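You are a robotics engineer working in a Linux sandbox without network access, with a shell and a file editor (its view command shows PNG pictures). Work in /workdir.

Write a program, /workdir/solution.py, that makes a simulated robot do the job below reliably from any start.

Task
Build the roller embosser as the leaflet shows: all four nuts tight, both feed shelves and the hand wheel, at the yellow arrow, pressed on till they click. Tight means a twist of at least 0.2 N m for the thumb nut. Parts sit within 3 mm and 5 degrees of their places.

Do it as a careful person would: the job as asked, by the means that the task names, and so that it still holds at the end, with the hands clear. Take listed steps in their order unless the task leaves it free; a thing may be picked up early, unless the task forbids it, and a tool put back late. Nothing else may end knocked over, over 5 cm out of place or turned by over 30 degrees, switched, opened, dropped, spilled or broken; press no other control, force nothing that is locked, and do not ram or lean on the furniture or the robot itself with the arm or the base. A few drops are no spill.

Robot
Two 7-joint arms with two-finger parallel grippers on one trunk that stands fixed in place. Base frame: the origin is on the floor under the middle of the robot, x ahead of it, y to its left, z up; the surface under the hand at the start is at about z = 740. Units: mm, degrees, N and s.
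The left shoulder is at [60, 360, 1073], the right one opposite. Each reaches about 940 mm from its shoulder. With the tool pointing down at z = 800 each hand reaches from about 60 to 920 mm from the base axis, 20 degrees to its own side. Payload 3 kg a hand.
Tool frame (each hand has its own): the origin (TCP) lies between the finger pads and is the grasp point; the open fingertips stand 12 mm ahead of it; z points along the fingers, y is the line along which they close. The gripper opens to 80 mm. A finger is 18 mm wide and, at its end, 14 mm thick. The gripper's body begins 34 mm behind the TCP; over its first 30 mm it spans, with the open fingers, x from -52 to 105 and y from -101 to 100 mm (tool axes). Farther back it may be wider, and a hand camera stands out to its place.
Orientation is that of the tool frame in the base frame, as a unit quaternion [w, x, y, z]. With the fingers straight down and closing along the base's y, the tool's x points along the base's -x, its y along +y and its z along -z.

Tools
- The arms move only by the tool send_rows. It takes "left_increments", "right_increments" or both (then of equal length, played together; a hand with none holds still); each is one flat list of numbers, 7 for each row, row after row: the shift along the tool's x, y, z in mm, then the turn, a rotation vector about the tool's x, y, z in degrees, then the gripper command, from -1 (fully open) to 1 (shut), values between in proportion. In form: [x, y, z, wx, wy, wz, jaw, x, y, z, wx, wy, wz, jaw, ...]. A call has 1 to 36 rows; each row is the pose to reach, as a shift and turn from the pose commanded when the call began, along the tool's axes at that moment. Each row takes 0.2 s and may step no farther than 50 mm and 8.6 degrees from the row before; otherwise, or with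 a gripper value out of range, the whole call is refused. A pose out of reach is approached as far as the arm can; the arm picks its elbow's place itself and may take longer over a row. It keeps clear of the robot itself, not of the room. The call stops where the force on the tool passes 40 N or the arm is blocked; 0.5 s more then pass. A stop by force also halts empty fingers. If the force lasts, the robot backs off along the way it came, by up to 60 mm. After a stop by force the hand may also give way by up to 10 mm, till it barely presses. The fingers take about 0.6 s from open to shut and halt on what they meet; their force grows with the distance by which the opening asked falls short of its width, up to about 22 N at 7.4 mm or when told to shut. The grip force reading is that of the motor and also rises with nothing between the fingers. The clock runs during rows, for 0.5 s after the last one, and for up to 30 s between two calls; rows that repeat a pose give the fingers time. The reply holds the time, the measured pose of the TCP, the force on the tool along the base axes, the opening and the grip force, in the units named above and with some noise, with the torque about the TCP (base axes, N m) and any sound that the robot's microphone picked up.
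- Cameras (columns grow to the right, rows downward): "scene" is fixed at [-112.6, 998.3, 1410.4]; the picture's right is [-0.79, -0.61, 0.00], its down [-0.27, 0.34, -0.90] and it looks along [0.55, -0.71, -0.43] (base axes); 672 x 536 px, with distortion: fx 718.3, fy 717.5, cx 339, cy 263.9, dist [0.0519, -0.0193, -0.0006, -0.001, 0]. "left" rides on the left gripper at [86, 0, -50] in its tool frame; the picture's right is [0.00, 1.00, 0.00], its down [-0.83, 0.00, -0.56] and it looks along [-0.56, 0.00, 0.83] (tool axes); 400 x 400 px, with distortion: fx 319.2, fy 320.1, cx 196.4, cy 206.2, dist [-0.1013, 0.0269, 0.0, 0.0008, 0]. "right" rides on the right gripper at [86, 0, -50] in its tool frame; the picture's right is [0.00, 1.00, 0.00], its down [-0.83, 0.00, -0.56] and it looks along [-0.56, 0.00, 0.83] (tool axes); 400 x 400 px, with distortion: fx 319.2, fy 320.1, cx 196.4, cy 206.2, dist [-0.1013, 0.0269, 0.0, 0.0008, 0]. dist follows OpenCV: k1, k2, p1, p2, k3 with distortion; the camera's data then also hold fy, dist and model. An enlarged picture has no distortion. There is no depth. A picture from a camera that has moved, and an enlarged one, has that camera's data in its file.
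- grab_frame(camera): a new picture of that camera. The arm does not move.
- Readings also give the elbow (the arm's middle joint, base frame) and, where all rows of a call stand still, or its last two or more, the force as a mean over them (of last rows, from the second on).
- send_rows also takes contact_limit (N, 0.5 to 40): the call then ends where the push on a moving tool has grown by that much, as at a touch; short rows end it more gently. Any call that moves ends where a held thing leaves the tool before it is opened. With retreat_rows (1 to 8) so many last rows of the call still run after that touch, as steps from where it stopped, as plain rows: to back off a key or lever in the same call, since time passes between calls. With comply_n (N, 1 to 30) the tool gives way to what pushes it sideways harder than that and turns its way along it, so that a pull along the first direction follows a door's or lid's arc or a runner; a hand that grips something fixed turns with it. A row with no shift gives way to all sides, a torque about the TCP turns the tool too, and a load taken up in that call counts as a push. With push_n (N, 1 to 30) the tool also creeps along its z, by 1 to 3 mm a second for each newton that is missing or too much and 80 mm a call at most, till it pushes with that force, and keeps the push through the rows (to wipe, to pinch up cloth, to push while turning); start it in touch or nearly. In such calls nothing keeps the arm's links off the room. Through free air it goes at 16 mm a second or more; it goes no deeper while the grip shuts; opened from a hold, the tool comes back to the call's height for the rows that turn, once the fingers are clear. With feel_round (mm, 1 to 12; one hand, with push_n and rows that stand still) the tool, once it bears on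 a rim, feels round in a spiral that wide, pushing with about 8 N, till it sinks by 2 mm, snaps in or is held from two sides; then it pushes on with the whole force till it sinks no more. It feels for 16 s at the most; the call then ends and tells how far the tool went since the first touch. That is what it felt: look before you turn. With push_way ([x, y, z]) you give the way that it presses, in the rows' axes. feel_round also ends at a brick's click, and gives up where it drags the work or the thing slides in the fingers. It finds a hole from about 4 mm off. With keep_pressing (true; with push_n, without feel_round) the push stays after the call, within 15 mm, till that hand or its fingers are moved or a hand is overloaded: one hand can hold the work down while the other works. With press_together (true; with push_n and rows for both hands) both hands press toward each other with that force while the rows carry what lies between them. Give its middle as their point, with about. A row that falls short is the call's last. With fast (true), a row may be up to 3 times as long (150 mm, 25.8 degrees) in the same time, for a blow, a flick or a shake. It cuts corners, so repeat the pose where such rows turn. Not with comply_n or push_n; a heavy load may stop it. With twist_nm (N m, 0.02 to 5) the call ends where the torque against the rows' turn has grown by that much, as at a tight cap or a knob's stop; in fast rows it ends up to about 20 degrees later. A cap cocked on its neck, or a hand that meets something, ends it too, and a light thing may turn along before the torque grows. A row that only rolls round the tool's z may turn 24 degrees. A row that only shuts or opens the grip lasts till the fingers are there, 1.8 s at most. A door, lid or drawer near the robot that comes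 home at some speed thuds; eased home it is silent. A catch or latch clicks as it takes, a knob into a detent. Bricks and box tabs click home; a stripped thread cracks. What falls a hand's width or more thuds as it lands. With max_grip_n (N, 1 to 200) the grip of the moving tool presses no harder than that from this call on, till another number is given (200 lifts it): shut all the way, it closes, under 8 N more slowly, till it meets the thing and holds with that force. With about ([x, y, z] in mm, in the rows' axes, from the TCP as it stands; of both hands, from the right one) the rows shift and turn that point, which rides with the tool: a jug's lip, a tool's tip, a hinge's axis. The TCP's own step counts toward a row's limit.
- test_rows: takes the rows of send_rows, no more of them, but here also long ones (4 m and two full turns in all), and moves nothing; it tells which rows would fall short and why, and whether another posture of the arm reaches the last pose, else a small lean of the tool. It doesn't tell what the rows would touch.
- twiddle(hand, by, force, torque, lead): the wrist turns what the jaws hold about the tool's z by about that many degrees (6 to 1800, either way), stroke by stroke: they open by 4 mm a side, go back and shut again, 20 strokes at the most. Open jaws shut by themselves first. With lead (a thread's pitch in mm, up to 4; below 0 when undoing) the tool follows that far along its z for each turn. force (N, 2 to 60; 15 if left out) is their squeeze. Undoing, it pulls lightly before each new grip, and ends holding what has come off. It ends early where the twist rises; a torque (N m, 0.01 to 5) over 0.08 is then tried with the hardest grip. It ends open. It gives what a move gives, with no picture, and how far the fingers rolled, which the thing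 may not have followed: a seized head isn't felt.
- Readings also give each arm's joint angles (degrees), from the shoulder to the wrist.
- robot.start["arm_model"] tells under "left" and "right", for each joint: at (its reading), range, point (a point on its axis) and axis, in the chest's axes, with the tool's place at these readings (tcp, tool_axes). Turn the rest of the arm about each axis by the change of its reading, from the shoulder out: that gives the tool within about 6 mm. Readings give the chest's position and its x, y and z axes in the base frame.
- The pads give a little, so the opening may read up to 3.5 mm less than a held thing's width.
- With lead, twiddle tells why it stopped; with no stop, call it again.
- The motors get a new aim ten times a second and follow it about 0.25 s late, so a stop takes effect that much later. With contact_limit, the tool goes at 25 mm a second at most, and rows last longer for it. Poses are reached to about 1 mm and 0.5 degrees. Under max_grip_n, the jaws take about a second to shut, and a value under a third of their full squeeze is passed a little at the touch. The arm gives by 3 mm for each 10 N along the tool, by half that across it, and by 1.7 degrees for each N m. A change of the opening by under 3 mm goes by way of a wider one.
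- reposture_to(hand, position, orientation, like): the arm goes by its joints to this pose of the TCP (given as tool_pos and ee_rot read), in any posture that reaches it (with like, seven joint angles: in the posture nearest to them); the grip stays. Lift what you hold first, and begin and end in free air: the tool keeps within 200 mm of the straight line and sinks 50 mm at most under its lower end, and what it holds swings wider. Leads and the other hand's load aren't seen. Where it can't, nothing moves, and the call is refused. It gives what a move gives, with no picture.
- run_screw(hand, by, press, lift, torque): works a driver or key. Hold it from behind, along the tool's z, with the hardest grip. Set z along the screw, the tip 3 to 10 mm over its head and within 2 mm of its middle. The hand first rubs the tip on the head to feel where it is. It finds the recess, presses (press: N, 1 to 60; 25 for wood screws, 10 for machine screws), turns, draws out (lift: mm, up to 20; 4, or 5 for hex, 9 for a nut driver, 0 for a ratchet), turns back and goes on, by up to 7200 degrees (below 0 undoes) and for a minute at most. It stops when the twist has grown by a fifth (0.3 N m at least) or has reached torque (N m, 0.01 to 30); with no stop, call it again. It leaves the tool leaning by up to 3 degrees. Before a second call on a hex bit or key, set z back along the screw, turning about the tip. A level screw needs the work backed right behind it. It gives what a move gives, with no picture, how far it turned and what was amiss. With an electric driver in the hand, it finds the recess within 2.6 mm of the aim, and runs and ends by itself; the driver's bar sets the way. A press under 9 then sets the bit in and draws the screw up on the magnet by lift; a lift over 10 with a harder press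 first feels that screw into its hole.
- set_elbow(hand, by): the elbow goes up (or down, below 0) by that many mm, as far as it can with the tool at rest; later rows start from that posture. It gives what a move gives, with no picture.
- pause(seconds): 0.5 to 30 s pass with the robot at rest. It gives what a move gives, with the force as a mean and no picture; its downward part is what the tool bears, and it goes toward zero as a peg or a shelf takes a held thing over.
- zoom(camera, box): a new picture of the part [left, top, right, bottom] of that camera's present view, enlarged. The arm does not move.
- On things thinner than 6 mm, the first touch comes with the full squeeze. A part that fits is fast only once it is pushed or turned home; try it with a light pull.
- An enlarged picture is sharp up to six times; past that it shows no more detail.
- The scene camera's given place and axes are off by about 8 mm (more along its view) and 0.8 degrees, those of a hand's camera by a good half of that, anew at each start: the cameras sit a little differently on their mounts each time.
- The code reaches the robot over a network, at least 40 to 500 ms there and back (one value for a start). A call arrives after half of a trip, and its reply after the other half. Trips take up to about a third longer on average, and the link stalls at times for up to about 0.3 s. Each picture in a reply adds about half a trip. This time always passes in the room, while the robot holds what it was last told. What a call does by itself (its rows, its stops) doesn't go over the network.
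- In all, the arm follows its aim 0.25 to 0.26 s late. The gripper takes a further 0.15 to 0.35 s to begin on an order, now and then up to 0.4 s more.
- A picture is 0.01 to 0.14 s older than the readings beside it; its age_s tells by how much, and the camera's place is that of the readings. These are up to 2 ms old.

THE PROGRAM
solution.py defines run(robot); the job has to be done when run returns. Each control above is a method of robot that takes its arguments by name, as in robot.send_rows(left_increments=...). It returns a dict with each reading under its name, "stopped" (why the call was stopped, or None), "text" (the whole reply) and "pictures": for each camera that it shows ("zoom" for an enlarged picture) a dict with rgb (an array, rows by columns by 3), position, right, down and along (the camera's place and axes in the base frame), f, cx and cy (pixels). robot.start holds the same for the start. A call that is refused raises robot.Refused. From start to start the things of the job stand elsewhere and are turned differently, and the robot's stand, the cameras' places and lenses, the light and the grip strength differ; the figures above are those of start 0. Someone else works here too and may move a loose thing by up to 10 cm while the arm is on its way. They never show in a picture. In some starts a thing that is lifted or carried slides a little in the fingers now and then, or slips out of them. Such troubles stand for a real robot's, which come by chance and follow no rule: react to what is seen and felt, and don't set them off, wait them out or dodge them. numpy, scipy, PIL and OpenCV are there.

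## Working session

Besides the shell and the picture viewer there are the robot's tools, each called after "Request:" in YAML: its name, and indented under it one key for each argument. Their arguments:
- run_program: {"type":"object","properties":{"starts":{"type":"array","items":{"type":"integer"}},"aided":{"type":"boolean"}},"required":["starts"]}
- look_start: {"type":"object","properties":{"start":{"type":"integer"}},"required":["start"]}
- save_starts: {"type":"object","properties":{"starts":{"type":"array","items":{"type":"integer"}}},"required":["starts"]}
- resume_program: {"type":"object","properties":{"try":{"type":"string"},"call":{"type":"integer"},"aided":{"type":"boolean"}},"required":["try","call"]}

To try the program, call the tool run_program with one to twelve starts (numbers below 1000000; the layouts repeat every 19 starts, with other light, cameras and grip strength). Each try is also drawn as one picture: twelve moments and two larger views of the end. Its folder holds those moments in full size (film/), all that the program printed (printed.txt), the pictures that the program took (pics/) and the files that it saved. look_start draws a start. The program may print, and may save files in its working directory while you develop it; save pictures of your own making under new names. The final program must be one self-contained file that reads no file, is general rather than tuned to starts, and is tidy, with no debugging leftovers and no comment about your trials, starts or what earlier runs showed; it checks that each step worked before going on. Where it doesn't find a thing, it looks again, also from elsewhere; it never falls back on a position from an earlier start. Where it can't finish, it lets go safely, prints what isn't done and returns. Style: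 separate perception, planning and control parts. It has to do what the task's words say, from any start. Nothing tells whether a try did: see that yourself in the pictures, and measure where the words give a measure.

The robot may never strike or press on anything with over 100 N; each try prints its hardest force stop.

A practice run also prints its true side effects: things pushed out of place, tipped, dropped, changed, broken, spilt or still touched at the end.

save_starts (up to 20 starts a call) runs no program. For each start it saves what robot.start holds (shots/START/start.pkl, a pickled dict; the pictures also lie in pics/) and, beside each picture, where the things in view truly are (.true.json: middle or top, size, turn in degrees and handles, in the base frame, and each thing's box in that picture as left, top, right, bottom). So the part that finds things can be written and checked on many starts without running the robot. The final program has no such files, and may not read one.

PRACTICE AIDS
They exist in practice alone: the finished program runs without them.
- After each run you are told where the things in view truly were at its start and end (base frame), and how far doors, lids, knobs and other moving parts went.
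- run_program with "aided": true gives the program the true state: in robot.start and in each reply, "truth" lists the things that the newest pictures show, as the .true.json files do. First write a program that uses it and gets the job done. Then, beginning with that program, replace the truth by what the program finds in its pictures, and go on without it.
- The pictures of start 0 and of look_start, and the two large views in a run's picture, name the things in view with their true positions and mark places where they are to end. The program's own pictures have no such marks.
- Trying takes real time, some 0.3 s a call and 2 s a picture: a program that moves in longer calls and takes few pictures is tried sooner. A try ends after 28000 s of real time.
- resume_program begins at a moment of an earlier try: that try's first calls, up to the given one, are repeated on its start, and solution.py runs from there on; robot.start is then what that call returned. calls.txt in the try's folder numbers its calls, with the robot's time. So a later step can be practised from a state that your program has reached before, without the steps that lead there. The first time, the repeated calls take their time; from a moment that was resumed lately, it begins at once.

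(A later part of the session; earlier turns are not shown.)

```bash
cd /workdir; cat src/c_vision.py
```

```text
from b_parts import *  # module

# ======================================================================
# Perception: pictures, fitting a part's edges, searching the table
# ======================================================================

# Ranges of warmth, greenness (log ratios, the table being zero) and
# log brightness against the picture's median.
ANY = (-9, 9)
COLOURS = {
    "base": ((-9, -0.16), (-0.02, 9), ANY),
    "black": ((-0.25, 0.5), (-0.16, 0.07), (-9, -0.45)),
    "white": ((-0.02, 0.3), (-0.08, 0.015), (-0.45, 9)),
    "red": ((0.55, 9), (-9, -0.2), ANY),
    "grey": ((-0.25, 0.22), (-0.1, 0.01), (-1.2, 0.15)),
    "pink": ((0.0, 0.7), (-9, -0.12), ANY),
    "shelf": ((0.12, 0.38), (-0.02, 0.07), (-0.45, 9)),
    "bridge": ((-0.15, 0.3), (-0.1, 0.01), ANY),
    "nut": ((0.62, 9), (0.08, 9), ANY),
    "wheel": ((-0.25, 0.5), (-0.16, 0.07), (-9, -0.4)),
    "board": ((0.32, 0.75), (-0.04, 0.09), (-0.8, 9)),
    "leaflet": ((0.05, 0.3), (-0.08, -0.005), (-0.3, 9)),
}
COLOUR_SLACK = (0.07, 0.035, 0.25)
# Pale things lose their tint where the picture is overexposed.
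PALE = ("white", "shelf", "board", "leaflet")


def tones(rgb):
    log = np.log(cv2.GaussianBlur(rgb.astype(np.float32), (0, 0), 1.0) + 4)
    r, g, b = cv2.split(log)
    return np.dstack([r - b, g - (r + b) / 2, (r + g + b) / 3])


def sample(image, pixels):
    pixels = pixels.astype(np.float32)
    return cv2.remap(image, pixels[..., 0], pixels[..., 1], cv2.INTER_LINEAR)


class Camera:
    """What is learnt about one camera: its error on the mount and its colour cast."""

    def __init__(self):
        self.error = np.eye(4)
        self.cast = np.zeros(2)

    def balance(self, pictures):
        t = np.vstack([tones(p.rgb)[::3, ::3].reshape(-1, 3) for p in pictures])
        t = t[(np.abs(t[:, 0]) < 0.22) & (np.abs(t[:, 1] - 0.02) < 0.06) & (t[:, 2] > 4.2)]
        if len(t) > 500:
            self.cast = np.array([np.percentile(t[:, 0], 40), np.median(t[:, 1])])


class Picture:
    def __init__(self, data, camera, opening):
        self.rgb, self.camera = data["rgb"], camera
        axes = np.column_stack([data["right"], data["down"], data["along"]])
        self.reported = pose(data["position"], Rotation.from_matrix(axes).as_matrix())
        tool = self.reported @ inverse(MOUNT)
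        self.fingers = [s.moved(tool) for s in hand_shape(round(opening)).solids[:6]]
        self.focal = np.array([data["f"], data.get("fy", data["f"])])
        self.centre = np.array([data["cx"], data["cy"]])
        self.dist = np.array(data.get("dist", np.zeros(5)), float)
        self.size = np.array(self.rgb.shape[1::-1])
        r, g, b = cv2.split(cv2.GaussianBlur(self.rgb.astype(np.float32), (0, 0), 0.8))
        light = (r + g + b) / 3
        self.features = np.dstack([light, 1.2 * (r - b), 2.0 * (g - (r + b) / 2)])
        scale = 8 * (cv2.GaussianBlur(light, (0, 0), 4)[..., None] + 20)
        self.gx = cv2.Sobel(self.features, -1, 1, 0) / scale
        self.gy = cv2.Sobel(self.features, -1, 0, 1) / scale
        self._likeness = {}

    @property
    def place(self):
        return self.reported @ self.camera.error

    def project(self, points):
        """Pixels and depths of points in the base frame."""
        place = self.place
        q = (points - place[:3, 3]) @ place[:3, :3]
        depth = np.maximum(q[..., 2], 1.0)
        x, y = np.clip(q[..., 0] / depth, -2, 2), np.clip(q[..., 1] / depth, -2, 2)
        if self.dist.any():
            k1, k2, p1, p2, k3 = self.dist
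            r = x * x + y * y
            x, y = (x * k + 2 * p1 * x * y + p2 * (r + 2 * x * x),
                    y * k + p1 * (r + 2 * y * y) + 2 * p2 * x * y)
        return np.stack([x, y], -1) * self.focal + self.centre, depth

    def on_level(self, pixels, z):
        """Where the rays through pixels meet the level plane at height z."""
        matrix = np.array([[self.focal[0], 0, self.centre[0]], [0, self.focal[1], self.centre[1]], [0, 0, 1]])
        flat = cv2.undistortPoints(np.asarray(pixels, float).reshape(-1, 1, 2), matrix, self.dist)[:, 0]
        rays = np.column_stack([flat, np.ones(len(flat))]) @ self.place[:3, :3].T
        eye = self.place[:3, 3]
        return eye + rays * ((z - eye[2]) / np.minimum(rays[:, 2:], -0.05))

    def holds(self, pixels, margin=3):
        return ((pixels > margin) & (pixels < self.size - 1 - margin)).all(-1)

    def shows(self, points, blinds=()):
        seen = self.holds(self.project(points)[0])
        eye = self.place[:3, 3]
        for solid in self.fingers + list(blinds):
            if seen.any():
                seen[seen] = ~solid.hides(eye, points[seen], skin=-0.5)
        return seen

    def likeness(self, colour):
        """For each pixel, from 0 to 1, how well it has the named colour."""
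        if colour not in self._likeness:
            t = tones(self.rgb)
            t -= np.r_[self.camera.cast, np.percentile(t[..., 2], 60)].astype(np.float32)
            like = np.ones(t.shape[:2], np.float32)
            for i, (low, high) in enumerate(COLOURS[colour]):
                inside = np.minimum(t[..., i] - low, high - t[..., i])
                like *= np.clip(0.7 + inside / COLOUR_SLACK[i], 0, 1)
            if colour in PALE:
                like[(self.rgb.max(2) > 250) & (self.rgb.min(2) > 190)] = 1
            self._likeness[colour] = like
        return self._likeness[colour]

    def open_view(self):
        """1 where the fingers leave the view free."""
        free = np.ones(self.rgb.shape[:2], np.float32)
        for solid in self.fingers:
            corners = self.project(solid.corners)[0].astype(np.int32)
            cv2.fillConvexPoly(free, cv2.convexHull(corners), 0)
        return cv2.erode(free, np.ones((13, 13)), borderValue=0)

    def find_edges(self, pixels, normals, reach):
        """Offset along each normal to the likeliest edge, and that edge's strength from 0 to 1."""
        steps = np.linspace(-1, 1, 2 * int(np.clip(3 * reach, 5, 24)) + 1) * max(2 * reach, 2.5)
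        track = pixels[:, None] + steps[None, :, None] * normals[:, None]
        gx, gy = sample(self.gx, track), sample(self.gy, track)
        nx, ny = normals.astype(np.float32).T[:, :, None, None]
        across = np.sqrt(((gx * nx + gy * ny) ** 2).sum(2))
        along = np.sqrt(((gy * nx - gx * ny) ** 2).sum(2))
        peak = across > 2 * along
        peak[:, 1:-1] &= (across[:, 1:-1] >= across[:, :-2]) & (across[:, 1:-1] > across[:, 2:])
        peak[:, [0, -1]] = False
        merit = peak * across / (across + 0.06) * np.exp(-0.5 * (steps / reach) ** 2)
        i, k = np.arange(len(pixels)), merit.argmax(1).clip(1, len(steps) - 2)
        a, b, c = across[i, k - 1], across[i, k], across[i, k + 1]
        shift = ((a - c) / np.minimum(2 * (a + c - 2 * b), -1e-9)).clip(-1, 1)
        return steps[k] + shift * (steps[1] - steps[0]), peak[i, k] * b * b / (b * b + 0.03 ** 2)


class Match:
    """A shape's visible edge points, each paired with an edge in one picture."""

    def __init__(self, picture, shape, place, reach, blinds=()):
        self.picture = picture
        local, tangents = shape.visible_edges(apply(inverse(place), picture.place[:3, 3]))
        points = apply(place, local)
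        pixels, depth = picture.project(points)
        run = picture.project(points + 0.1 * tangents @ place[:3, :3].T)[0] - pixels
        share = np.linalg.norm(run, axis=1) * 10 * depth / picture.focal[0]
        seen = picture.shows(points, blinds) & (share > 0.3)
        self.local, self.count = local[seen], int(seen.sum())
        self.share = self.count / max(1, np.count_nonzero(share > 0.3))
        if self.count:
            self.pixel_mm = depth[seen].mean() / picture.focal[0]
            self.normals = unit(run[seen])[:, ::-1] * (-1, 1)
            self.reach = max(reach / self.pixel_mm, 1.3)
            self.miss, self.strength = picture.find_edges(pixels[seen], self.normals, self.reach)
            self.pixels = pixels[seen]
            self.found = self.pixels + self.miss[:, None] * self.normals
            self.spacing = np.maximum(shape.pitch * share[seen] / self.pixel_mm, 2)

    def length(self):
        """The mm of edge that each point stands for; edges that coincide in the picture count once."""
        apart = self.pixels[:, None] - self.pixels
        across = (apart * self.normals[:, None]).sum(2) ** 2
        lengthwise = ((apart ** 2).sum(2) - across) / self.spacing[:, None] ** 2
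        return self.spacing * self.pixel_mm / np.exp(-across / 4 - np.pi * lengthwise).sum(1)

    def equations(self, place):
        """Points, the way each should move, by how many mm, and the weight of that."""
        points = apply(place, self.local)
        pixels, depth = self.picture.project(points)
        miss = ((self.found - pixels) * self.normals).sum(1)
        flat = (pixels - self.picture.centre) / self.picture.focal
        ways = np.column_stack([self.normals, -(self.normals * flat).sum(1)]) @ self.picture.place[:3, :3].T
        weight = self.strength / (1 + (2 * self.miss / self.reach) ** 2)
        weight *= min(1, 40 / self.count) / (0.3 ** 2 + (0.5 * self.pixel_mm) ** 2)
        return points, ways, miss * depth / self.picture.focal[0], weight

    def agreement(self):
        """How well each point lies on an edge, from 0 to 1."""
        return self.strength * np.exp(-0.5 * (self.miss / max(1.0, 0.45 / self.pixel_mm)) ** 2)


def stiffness(shift, degrees, axes=np.eye(3)):
    """The weight of a prior with these spreads along and about the given axes."""
    spread = np.r_[np.ones(3) * shift, np.radians(np.ones(3) * degrees)]
    frame = np.kron(np.eye(2), axes)
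    return frame @ np.diag(spread ** -2.0) @ frame.T


LOOSE = stiffness(8, 12)
FLAT = stiffness((30, 30, 0.3), (0.05, 0.05, 20))


def fit(shape, start, pictures, prior=LOOSE, reaches=(4, 3, 2, 1.2, 0.8, 0.5), blinds=()):
    """Moves a shape till its edges lie on those of the pictures. Gives the pose and its quality."""
    place = start
    for reach in reaches:
        lhs, rhs = prior.copy(), prior @ offset(place, start)
        for match in (Match(p, shape, place, reach, blinds) for p in pictures):
            if match.count:
                points, ways, miss, weight = match.equations(place)
                rows = np.hstack([ways, np.cross(points - place[:3, 3], ways)])
                lhs += rows.T @ (rows * weight[:, None])
                rhs += rows.T @ (weight * miss)
        place = nudged(place, np.linalg.solve(lhs, rhs))
    return place, quality(shape, place, pictures, blinds)


def support(shape, place, pictures, blinds=()):
    """The share of a shape's visible edges that the pictures bear out, and their length in mm."""
    matches = [m for m in (Match(p, shape, place, 0.6, blinds) for p in pictures) if m.count > 8]
    if not matches:
        return 0.0, 0.0
    shares = [m.share for m in matches]
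    return (float(np.average([np.average(m.agreement(), weights=m.length) for m in matches], weights=shares)),
            float(np.average([m.length.sum() for m in matches], weights=shares)))


def quality(shape, place, pictures, blinds=()):
    return support(shape, place, pictures, blinds)[0]


def calibrate(sightings, base):
    """Finds the hand cameras' errors on their mounts, and the base's pose, from the base as
    seen in several pictures. Each sighting is a picture and the pose fitted in it alone."""
    shape, start = SHAPES["base"], base
    cameras = list(dict.fromkeys(p.camera for p, _ in sightings))
    prior = block_diag(stiffness((50, 50, 0.5), (0.05, 0.05, 20)), *[stiffness(6, 0.7)] * len(cameras))
    matches = [Match(p, shape, alone, 1.0) for p, alone in sightings]
    for reach in (None, None, 2.0, 1.2, 0.8, 0.6, 0.6):
        if reach:
            matches = [Match(p, shape, base, reach) for p, _ in sightings]
        lhs = prior.copy()
        rhs = prior @ np.concatenate([offset(base, start), *(offset(c.error, np.eye(4)) for c in cameras)])
        for match in (m for m in matches if m.count):
            points, ways, miss, weight = match.equations(base)
            axes, eye = match.picture.reported[:3, :3], match.picture.place[:3, 3]
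            rows = np.zeros((match.count, len(cameras) + 1, 6))
            rows[:, 0] = np.hstack([ways, np.cross(points - base[:3, 3], ways)])
            rows[:, 1 + cameras.index(match.picture.camera)] = -np.hstack([ways @ axes, np.cross(points - eye, ways) @ axes])
            rows = rows.reshape(match.count, -1)
            lhs += rows.T @ (rows * weight[:, None])
            rhs += rows.T @ (weight * miss)
        steps = np.linalg.solve(lhs, rhs).reshape(-1, 6)
        base = nudged(base, steps[0])
        for camera, step in zip(cameras, steps[1:]):
            camera.error = nudged(camera.error, step)
    return base, quality(shape, base, [p for p, _ in sightings])


class Stencil:
    """What a shape, lying one way up, shows from above: level edges and points of its top."""

    def __init__(self, shape, R, highest=105):
        corners = np.vstack([s.corners for s in shape.solids]) @ R.T
        self.R, self.rise = R, -corners[:, 2].min()
        points, tangents = shape.edges(R.T @ EZ * 1000)
        keep = (np.abs(tangents @ R[2]) < 0.5) & (points @ R[2] + self.rise < highest)
        for lean in (EX, -EX, EY, -EY):
            for solid in shape.solids:
                keep &= ~solid.hides(R.T @ (EZ + 0.12 * lean) * 1000, points, skin=0.4)
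        chosen = np.flatnonzero(keep)
        chosen = chosen[np.linspace(0, len(chosen) - 1, min(len(chosen), 64)).astype(int)]
        self.points, self.tangents = points[chosen] @ R.T, tangents[chosen] @ R.T
        tops = surface(shape, R.T @ EZ * 1000) @ R.T
        tops = tops[tops[:, 2] + self.rise < highest]
        self.tops = tops[np.linspace(0, len(tops) - 1, min(len(tops), 14)).astype(int)]


def surface(shape, eye):
    """Points spread over the part of a shape's surface that faces the eye."""
    spots = []
    for solid in shape.solids:
        low, high = solid.corners.min(0), solid.corners.max(0)
        count = int(np.clip(np.prod(np.sort(high - low)[1:]) / 40, 2, 60))
        spread = (np.arange(1, count + 1)[:, None] * (0.8192, 0.6710, 0.5497)) % 1
        inner = low + (high - low) * (0.12 + 0.76 * spread)
        inner = inner[solid.distance(inner) < 0]
        slope = unit(eye - inner) @ solid.normals.T
        room = solid.limits - inner @ solid.normals.T
        spots.append(inner + unit(eye - inner) * np.where(slope > 1e-6, room / np.maximum(slope, 1e-6), 1e9).min(1)[:, None])
    spots = np.vstack(spots)
    for solid in shape.solids:
        spots = spots[~solid.hides(eye, spots)]
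    return spots


def colour_share(shape, place, pictures, colour, blinds=()):
    """The share of a shape's visible surface that has the named colour."""
    values = []
    for p in pictures:
        spots = apply(place, surface(shape, apply(inverse(place), p.place[:3, 3])))
        spots = spots[p.shows(spots, blinds)]
        if len(spots):
            values.append(sample(p.likeness(colour), p.project(spots)[0][None])[0])
    return float(np.concatenate(values).mean()) if values else 0.0


class Sweep:
    """Level edges and colours that the pictures agree on, layer by layer above the table."""

    CELL, LAYER, WAYS, BORDER = 2.5, 4.0, 8, 88

    def __init__(self, pictures, low, high, colours):
        self.names = set(colours)
        self.corner = np.asarray(low, float)[:2] - self.BORDER * self.CELL
        self.inner = np.ceil((np.asarray(high, float)[:2] - np.asarray(low, float)[:2]) / self.CELL).astype(int)
        self.cells = self.inner + 2 * self.BORDER
        self.views = []
        for p in pictures:
            power = (p.gx ** 2 + p.gy ** 2).sum(2)
            self.views.append((p, p.open_view(), power / (power + 0.04 ** 2)))
        self._edges, self._colours = {}, {}

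    def _rectified(self, layer):
        """For each picture: its window of cells, its pixel for each cell, and its weight there."""
        z, found = layer * self.LAYER, []
        for p, free, strength in self.views:
            rim = p.on_level(list(itertools.product(*np.linspace(0, p.size, 3).T)), z)[:, :2]
            a, b = (np.clip((e - self.corner) / self.CELL, 0, self.cells).astype(int)
                    for e in (rim.min(0), rim.max(0)))
            if (b - a).min() < 4:
                continue
            xy = (np.mgrid[a[0]:b[0], a[1]:b[1]].transpose(1, 2, 0)) * self.CELL + self.corner
            pixels, depth = p.project(np.dstack([xy, np.full(xy.shape[:2], z)]))
            steep = (p.place[2, 3] - z) / np.hypot(np.linalg.norm(xy - p.place[:2, 3], axis=2), p.place[2, 3] - z)
            weight = sample(free, pixels) * np.minimum(p.focal[0] / depth, 1.5) ** 2 * steep ** 3
            window = np.s_[a[0]:b[0], a[1]:b[1]]
            found.append((p, strength, window, pixels.astype(np.float32), weight.astype(np.float32)))
        total = np.full(self.cells, 0.02, np.float32)
        for _, _, window, _, weight in found:
            total[window] += weight
        return [(*v[:4], v[4] / total[v[2]]) for v in found]

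    def edges(self, layer):
        if layer not in self._edges:
            layers = np.zeros((self.WAYS, *self.cells), np.float32)
            for p, strength, window, pixels, weight in self._rectified(layer):
                fine = cv2.resize(pixels, None, fx=2, fy=2)
                flat = cv2.GaussianBlur(sample(p.features, fine), (0, 0), 0.7)
                gx, gy = cv2.Sobel(flat, -1, 0, 1), cv2.Sobel(flat, -1, 1, 0)
                ones = np.ones((1, 3))
                c, s = cv2.transform(gy * gy - gx * gx, ones), cv2.transform(-2 * gx * gy, ones)
                gain = sample(strength, fine) / (c * c + s * s + 1e-6)
                for k in range(self.WAYS):
                    a = 2 * np.pi * k / self.WAYS
                    along = np.maximum(cv2.addWeighted(c, np.cos(a), s, np.sin(a), 0), 0)
                    wide = cv2.dilate(along * along * gain, np.ones((3, 3)))
                    layers[k][window] += weight * cv2.resize(wide, weight.shape[::-1], interpolation=cv2.INTER_AREA)
            self._edges[layer] = [(255 * (e - 0.6 * cv2.blur(e, (7, 7))).clip(0, 1)).astype(np.uint8) for e in layers]
        return self._edges[layer]

    def colour(self, layer, name):
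        if layer not in self._colours:
            totals = {colour: np.zeros(self.cells, np.float32) for colour in self.names}
            for p, _, window, pixels, weight in self._rectified(layer):
                for colour, total in totals.items():
                    total[window] += weight * sample(p.likeness(colour), pixels)
            self._colours[layer] = {colour: (255 * total).astype(np.uint8) for colour, total in totals.items()}
        return self._colours[layer][name]

    def _gather(self, planes, points):
        total = np.zeros(self.inner, np.uint16)
        steps = np.rint(points[:, :2] / self.CELL).astype(int).clip(-self.BORDER, self.BORDER) + self.BORDER
        for plane, (i, j) in zip(planes, steps):
            total += plane[i:i + self.inner[0], j:j + self.inner[1]]
        return total.astype(np.float32) / (255 * len(planes))

    def search(self, stencil, colour, yaws, heights, count, apart=7):
        """The best places, so many cells apart, for a stencil whose origin is at one of the heights,
        as (score, pose). The colour is one name, or one for each point of the stencil's top."""
        colours = [colour] * len(stencil.tops) if isinstance(colour, str) else colour
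        best, which = np.zeros(self.inner, np.float32), np.zeros(self.inner, int)
        trials = list(itertools.product(yaws, heights))
        for n, (yaw, z) in enumerate(trials):
            R = turn(EZ, yaw)
            points, tangents, tops = stencil.points @ R.T, stencil.tangents @ R.T, stencil.tops @ R.T
            ways = np.rint(np.arctan2(tangents[:, 1], tangents[:, 0]) / np.pi * self.WAYS).astype(int) % self.WAYS
            layers = np.rint((points[:, 2] + z) / self.LAYER).astype(int)
            score = self._gather([self.edges(a)[k] for a, k in zip(layers, ways)], points)
            layers = 2 * np.rint((tops[:, 2] + z) / self.LAYER / 2).astype(int)
            score *= self._gather([self.colour(a, c) for a, c in zip(layers, colours)], tops)
            which[score > best] = n
            np.maximum(best, score, out=best)
        found = []
        while len(found) < count and best.max() > 0.03:
            i, j = np.unravel_index(best.argmax(), best.shape)
            yaw, z = trials[which[i, j]]
            xy = self.corner + (np.array([i, j]) + self.BORDER) * self.CELL
            found.append((float(best[i, j]), pose((*xy, z), turn(EZ, yaw) @ stencil.R)))
            best[max(0, i - apart):i + apart + 1, max(0, j - apart):j + apart + 1] = 0
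        return found
```

```bash
cd /workdir; cat src/d_finding.py
```

```text
from c_vision import *  # module

# Scores from which a fit is worth a closer look, is believed, and is beyond doubt.
PLAUSIBLE, CONVINCING, CLEAR = 0.3, 0.42, 0.5
FINE = (2.5, 1.8, 1.2, 0.8, 0.5, 0.4)
END_FOR_END = pose(R=turn(EZ, 180))
# How far the hand keeps off things: the usual margin, and the exceptions.
MARGIN, MARGINS = 2.0, {"leaflet": 14.0, "board": 1.2}


class Thing:
    """Something on the table, with its pose and how well the pictures bear it out."""

    def __init__(self, kind, place, score=1.0, evidence=0.0):
        self.kind, self.shape, self.evidence = kind, SHAPES[kind], evidence
        self.margin, self.troubles = MARGINS.get(kind, MARGIN), 0
        self.put(place, score)

    def put(self, place, score):
        self.place, self.score, self.middle = place, score, place[:3, 3]
        self.solids = [s.moved(place) for s in self.shape.solids]

    def overlaps(self, other, depth=4.0):
        for a, b in ((self, other), (other, self)):
            points = np.vstack([apply(a.place, a.shape.points), [s.middle for s in a.solids]])
            if any((s.distance(points) < -depth).any() for s in b.solids):
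                return True
        return np.linalg.norm(self.middle - other.middle) < 12

    def bottom(self):
        return min(s.corners[:, 2].min() for s in self.solids)

    def top(self):
        return max(s.corners[:, 2].max() for s in self.solids)


def solids_of(things):
    return [s for thing in things for s in thing.solids]


def squared_up(kind, place):
    """The same pose of a round or reversible part, with its own z as near upward as can be."""
    R = place[:3, :3]
    if kind in ("grey", "pink", "wheel") and abs(R[2, 0]) < 0.9:
        y = unit(np.cross(EZ, R[:, 0]))
        R = np.column_stack([R[:, 0], y, np.cross(R[:, 0], y)])
    elif kind == "nut" and abs(R[2, 2]) < 0.9:
        y = unit(np.cross(R[:, 2], EZ))
        R = np.column_stack([np.cross(y, R[:, 2]), y, R[:, 2]])
    elif kind == "red" and R[2, 2] < 0:
        R = R @ turn(EY, 180)
    return pose(place[:3, 3], R)


STENCILS = {kind: [Stencil(SHAPES[kind], swing(up, EZ)) for up, _ in ways] for kind, ways in RESTS.items()}


def best_views(pictures, point, count=4):
    """The pictures that show a point from nearest."""
    showing = [p for p in pictures if p.shows(point[None])[0]]
    return sorted(showing, key=lambda p: np.linalg.norm(p.place[:3, 3] - point) / p.focal[0])[:count]


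def yellowness(points, facing, pictures, blinds=()):
    """How far the pictures show a patch as yellow: from -1 (not at all) to 1, and 0 if unseen."""
    votes = []
    for p in pictures:
        slant = unit(p.place[:3, 3] - points[0]) @ facing
        seen = points[p.shows(points, blinds)]
        if slant > 0.1 and len(seen):
            votes.append(slant * (2 * sample(p.likeness("nut"), p.project(seen)[0][None]).mean() - 1))
    return sum(votes) / max(1.0, np.abs(votes).sum())


def arrow_seen(base, picture):
    return yellowness(apply(base, (ARROW + 2 * ARROW.mean(0)) / 3), EZ, [picture])


def cap_seen(wheel, pictures, blinds):
    return yellowness(apply(wheel, ring(9.2 * EX, EX, 9.5, 8)), wheel[:3, 0], pictures, blinds)


def rated(kind, place, pictures, blinds):
    share, length = support(SHAPES[kind], place, pictures, blinds)
    trust = colour_share(SHAPES[kind], place, pictures, kind, blinds) ** 0.5
    trust *= (1 if len(pictures) > 1 else 0.85) * (1 if place[2, 2] > 0.9 else 0.9)
    return Thing(kind, place, share * trust, (share - 0.25) * length * trust)


def examine(kind, guess, pictures, others, askew=True):
    """Fits a thing near a guess of its pose; a loose part may lie a little askew."""
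    shape = SHAPES[kind]
    if kind not in KIT:
        place = fit(shape, guess, pictures, FLAT, (10, 8, 5, 3, 2, 1))[0]
        if kind == "leaflet":
            place = max((place @ pose((0, y, 0)) for y in range(-60, 61, 6)),
                        key=lambda T: fit(LEAFLET_ENDS, T, pictures, FLAT, (3, 1.5))[1])
        return rated(kind, place, pictures, ())
    pictures = best_views(pictures, guess[:3, 3])
    blinds = [s for s in solids_of(others) if s.distance(guess[:3, 3]) < 120]
    place, score = fit(shape, guess, pictures, blinds=blinds)
    if askew and 0.33 < score < 0.6:
        for axis in (EX, EY, -EX, -EY):
            other = fit(shape, nudged(guess, np.r_[ORIGIN, 0.2 * axis]), pictures, blinds=blinds)
            if other[1] > score + 0.02:
                place, score = other
    place = squared_up(kind, place)
    if kind == "wheel":
        place = max((place, place @ END_FOR_END), key=lambda T: cap_seen(T, pictures, blinds))
    return rated(kind, place, pictures, blinds)


def candidates(kind, sweep, pictures, others, count, highest):
    """Fitted poses for things of a kind, from the best places of a sweep."""
    guesses = []
    for stencil, (_, period) in zip(STENCILS[kind], RESTS[kind]):
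        size = np.linalg.norm(stencil.points[:, :2], axis=1).max()
        yaws = np.linspace(0, period, int(np.ceil(period / min(15, 250 / size))), endpoint=False)
        if kind == "leaflet":
            yaws = yaws[np.cos(np.radians(yaws)) > 0.8]
        floors = np.arange(0, highest + 5 * (kind in ("grey", "pink")) + 1, 4) if kind in KIT else np.zeros(1)
        guesses += sweep.search(stencil, kind, yaws, TABLE_Z + stencil.rise + floors, count, 12 if kind == "board" else 7)
    filled = [s for s in solids_of(others) if s.radius > 20]
    guesses = [(score, g) for score, g in guesses if all(s.distance(g[:3, 3]) > -2 for s in filled)]
    guesses.sort(key=lambda g: -g[0])
    found = [examine(kind, guess, pictures, others) for _, guess in guesses[:3 * count]]
    return [t for t in found if t.score > PLAUSIBLE and t.bottom() > TABLE_Z - 7]


def find(wanted, pictures, low, high, others, highest=BOARD_THICKNESS, mistakes=()):
    """Up to the wanted number of each kind within a rectangle of the table. Where
    two readings claim the same room, the one that explains more edges wins."""
    sweep = Sweep(pictures, low, high, wanted)
    counts = {kind: {"board": 20, "leaflet": 5}.get(kind, n + 2) for kind, n in wanted.items()}
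    pool = [t for kind in wanted for t in candidates(kind, sweep, pictures, others, counts[kind], highest)]
    pool = [t for t in pool if t.score > CLEAR
            or all(m.kind != t.kind or np.linalg.norm(m.middle - t.middle) > 12 for m in mistakes)]
    found = []

    def depth(thing, rival):
        """Slots, posts and stubs reach into the solids of the parts that they hold."""
        return 10.5 if thing.score > CLEAR and rival.kind in ("base", "pink") and rival not in found else 4.0

    for thing in sorted(pool, key=lambda t: -t.evidence):
        room = wanted[thing.kind] > sum(t.kind == thing.kind for t in found)
        rivals = found + [t for t in others if t.kind != "board"]
        if thing.kind == "board":
            room &= thing.score > CONVINCING
            room &= all(t.kind != "board" or np.linalg.norm(t.middle - thing.middle) > 240 for t in found)
        elif any(t.kind != "board" and thing.overlaps(t, depth(thing, t)) for t in rivals):
            continue
        if room:
            found.append(thing)
    return found


def find_again(thing, pictures, others):
    """A thing as new pictures show it near its last known pose, or None."""
    kind = thing.kind
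    if not best_views(pictures, thing.middle):
        return None
    found = [examine(kind, thing.place, pictures, others)]
    if found[0].score < 0.6:
        floor = max(BOARD_THICKNESS, thing.bottom() - TABLE_Z + 4)
        found += find({kind: 1}, pictures, thing.middle - 40, thing.middle + 40, others, floor)
    best = max(found, key=lambda t: t.score)
    if kind == "nut":
        guesses = [best.place @ pose(5 * EZ, turn(EX, 180))]
        if best.score < 0.78 or best.place[2, 2] < 0.95:
            ways = [(0, 0), (180, 0), *itertools.product((25, 52, 90, 128), range(0, 360, 30))]
            guesses += [pose(best.middle, turn(EZ, yaw) @ turn(EY, tilt)) for tilt, yaw in ways]
        found += [examine(kind, guess, pictures, others, False) for guess in guesses]
    # A nut's outline is much the same either way up: only its collar tells, by the edges that it adds.
    return max(found, key=lambda t: (t.bottom() > TABLE_Z - 4, t.evidence if kind == "nut" else t.score))


def confirmed(thing, pictures, latest, others):
    """A thing's pose with one more picture to go by, or None if that no longer shows it there."""
    blinds = [s for s in solids_of(others) if s.distance(thing.middle) < 120]
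    place = fit(thing.shape, thing.place, [latest], stiffness(2, 3), FINE, blinds)[0]
    if rated(thing.kind, place, [latest], blinds).score < PLAUSIBLE or gap(place, thing.place)[0] > 5:
        return None
    return fit(thing.shape, thing.place, [*pictures, latest, latest], stiffness(2, 3), FINE, blinds)[0]


def sight_base(pictures, low, high):
    """Pairs of a picture and the base's pose as that picture alone shows it, within a rectangle
    of the table. The cameras need not be calibrated. The clearest sighting comes first."""
    prior, seen = stiffness(8, (0.5, 0.5, 5)), []
    for picture in pictures:
        sweep = Sweep([picture], low, high, ["base"])
        guesses = [guess for z in TABLE_Z + np.array([-12, 0, 12])
                   for _, guess in sweep.search(STENCILS["base"][0], "base", np.arange(0, 180, 3), [z], 1)]
        fits = [fit(SHAPES["base"], guess, [picture], prior, (7, 5, 4, 3, 2, 1.2, 0.8, 0.5)) for guess in guesses]
        place, score = max(fits, key=lambda f: f[1], default=(None, 0))
        if score > 0.5:
            seen.append((rated("base", place, [picture], ()).evidence, picture, place))
    seen = [(picture, place) for _, picture, place in sorted(seen, key=lambda s: -s[0])]
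    seen = [(p, T if T[:3, 0] @ seen[0][1][:3, 0] > 0 else T @ END_FOR_END) for p, T in seen]
    votes = sum(arrow_seen(T, p) - arrow_seen(T @ END_FOR_END, p) for p, T in seen)
    return seen if votes > 0 else [(p, T @ END_FOR_END) for p, T in seen]


def levelled(place):
    return pose((*place[:2, 3], TABLE_Z), turn(EZ, heading(place[:3, 0])))


class Scene:
    """What is known of the table: the base with its fitted parts, and the things around it."""

    def __init__(self):
        self.base = None
        self.fitted = []
        self.furniture = []
        self.loose = []
        self.cradles = []
        self.outline = None

    def mark_table(self):
        """Notes the stands of the round parts, and the patch of table that the things prove to be there."""
        self.cradles = [Thing(t.kind, t.place) for t in self.loose if t.kind in ("grey", "pink", "wheel")]
        sure = [t for t in self.things() if t.score > CLEAR]
        self.outline = ConvexHull(np.vstack([s.corners[:, :2] for s in solids_of(sure)])).equations

    def inset(self, points):
        """How far points lie inside the patch of table that is known to be there."""
        return -(points[..., :2] @ self.outline[:, :2].T + self.outline[:, 2]).max(-1)

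    def cramped(self):
        """The same scene with no wider margin round the leaflet than round other things."""
        scene = copy.copy(self)
        scene.furniture = [copy.copy(t) for t in self.furniture]
        for thing in scene.furniture:
            thing.margin = min(thing.margin, MARGIN)
        return scene

    def machine(self):
        if self.base is None:
            return []
        return [Thing("base", self.base)] + [Thing(kind, self.base @ seat) for kind, seat in self.fitted]

    def things(self, without=None):
        return self.machine() + self.furniture + [t for t in self.loose if t is not without]

    def free_seats(self, kind):
        taken = [seat[:3, 3] for k, seat in self.fitted if k == kind]
        return [pose(p) for p in SEATS[kind] if all(np.linalg.norm(p - q) > 15 for q in taken)]

    def wanted(self):
        return {kind: len(self.free_seats(kind)) for kind in KIT if self.free_seats(kind)}

    def misses(self, kind):
        """Whether fewer loose parts of a kind are known than are still needed."""
        return sum(t.kind == kind for t in self.loose) < len(self.free_seats(kind))

    def lies_on_machine(self, thing):
        x, y, z = np.abs(apply(inverse(self.base), thing.middle))
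        return y < 75 and (x < 100 or (x < 135 and z > 60))

    def neighbours(self, thing, radius):
        """The loose things near one, the nearest first."""
        near = [(t.shape.distance(apply(inverse(t.place), thing.middle[None])), t) for t in self.loose if t is not thing]
        return [t for distance, t in sorted(near, key=lambda n: n[0]) if distance < radius]

    def refresh(self, pictures, centre):
        """Refits the loose things round one as far as the pictures show them."""
        for old in self.neighbours(centre, 120):
            if old.kind != "nut" and len(best_views(pictures, old.middle)) > 1:
                new = examine(old.kind, old.place, pictures, self.things(without=old))
                if new.score > max(CONVINCING, old.score - 0.1):
                    old.put(new.place, new.score)

    def track_base(self, pictures, held=()):
        """Refits the base in new pictures. Gives False if they show that it isn't where it was."""
        blinds = solids_of(self.machine()[1:] + list(held) + self.loose)
        if support(SHAPES["base"], self.base, pictures, blinds)[1] < 60:
            return True
        prior = stiffness((1.5, 1.5, 0.2), (0.02, 0.02, 0.5))
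        place, score = fit(SHAPES["base"], self.base, pictures, prior, (3, 2, 1.2, 0.8, 0.5), blinds)
        if score > 0.45:
            self.base = place
        return score > 0.45

    def locate_base(self, pictures):
        """Searches for the base near where it stood. Tells whether it was found."""
        whole, middle = Shape(3.0), self.base[:3, 3]
        parts = [Thing(kind, seat) for kind, seat in [("base", np.eye(4)), *self.fitted]]
        for part in parts:
            whole.include(part.shape, part.place)
        stencil = Stencil(whole, np.eye(3))
        colours = [min(parts, key=lambda t: min(s.distance(p) for s in t.solids)).kind for p in stencil.tops]
        yaws = heading(self.base[:3, 0]) + np.arange(-84, 85, 3)
        sweep = Sweep(pictures, middle - 130, middle + 130, colours)
        guesses = sweep.search(stencil, colours, yaws, [TABLE_Z], 4)
        fits = [fit(whole, guess, pictures, FLAT, (6, 4, 3, 2, 1.2, 0.8)) for _, guess in guesses]
        place, score = max(fits, key=lambda f: f[1], default=(None, 0))
        if score > CONVINCING:
            self.base = place
        return score > CONVINCING and self.track_base(pictures)


def held_pose(kind, expected, tool, picture, margin):
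    """Fits a part that is in the fingers. It counts as having slid or swung in the
    plane of the pads only if that explains the picture better by a margin."""
    shape, axes = SHAPES[kind], tool[:3, :3]
    place, score = fit(shape, expected, [picture], stiffness((0.4, 0.3, 0.4), (0.3, 0.5, 0.3), axes), FINE)
    slides = [(0, 0, 0)] + list(itertools.product((-4, 0, 4), (0, 4, 8, 12), (-9, 0, 9)))
    for x, z, swung in slides if score < 0.58 else slides[:1]:
        guess = tool @ pose((x, 0, z), turn(EY, swung)) @ inverse(tool) @ expected
        other = fit(shape, guess, [picture], stiffness((1.2, 0.4, 2), (0.4, 3, 0.4), axes), FINE)
        if other[1] > score + margin:
            (place, score), margin = other, 0.04
    return place, score


def part_at_seat(scene, kind, seat, pictures):
    """The best reading of a part that is on its seat, or has stopped short of it."""
    way, length = (EX, 20) if kind == "wheel" else (EZ, POST_TOP + 22 - seat[2, 3])
    prior = stiffness(1.2 + 4 * way, 4 - 2.5 * way, scene.base[:3, :3])
    middle, best = apply(scene.base, seat[:3, 3]), None
    blinds = solids_of(t for t in scene.things() if t.kind != kind or np.linalg.norm(t.middle - middle) > 15)
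    for short in np.arange(0, length, 5):
        place = fit(SHAPES[kind], scene.base @ shifted(seat, short * way), pictures, prior, FINE, blinds)[0]
        part = rated(kind, place, pictures, blinds)
        if best is None or part.score > best.score + 0.06:
            best = part
    return best


def is_seated(part, place, slack=0.0, rise=0.0):
    x, y, z = apply(inverse(place), part.middle)
    askew = angle(part.place[:3, 2], place[:3, 2]) if part.kind == "nut" else gap(part.place, place)[1]
    return np.hypot(x, y) < 3.2 + slack and -4 - slack < z < 2.3 + max(slack, rise) and askew < 4.5 + slack
```

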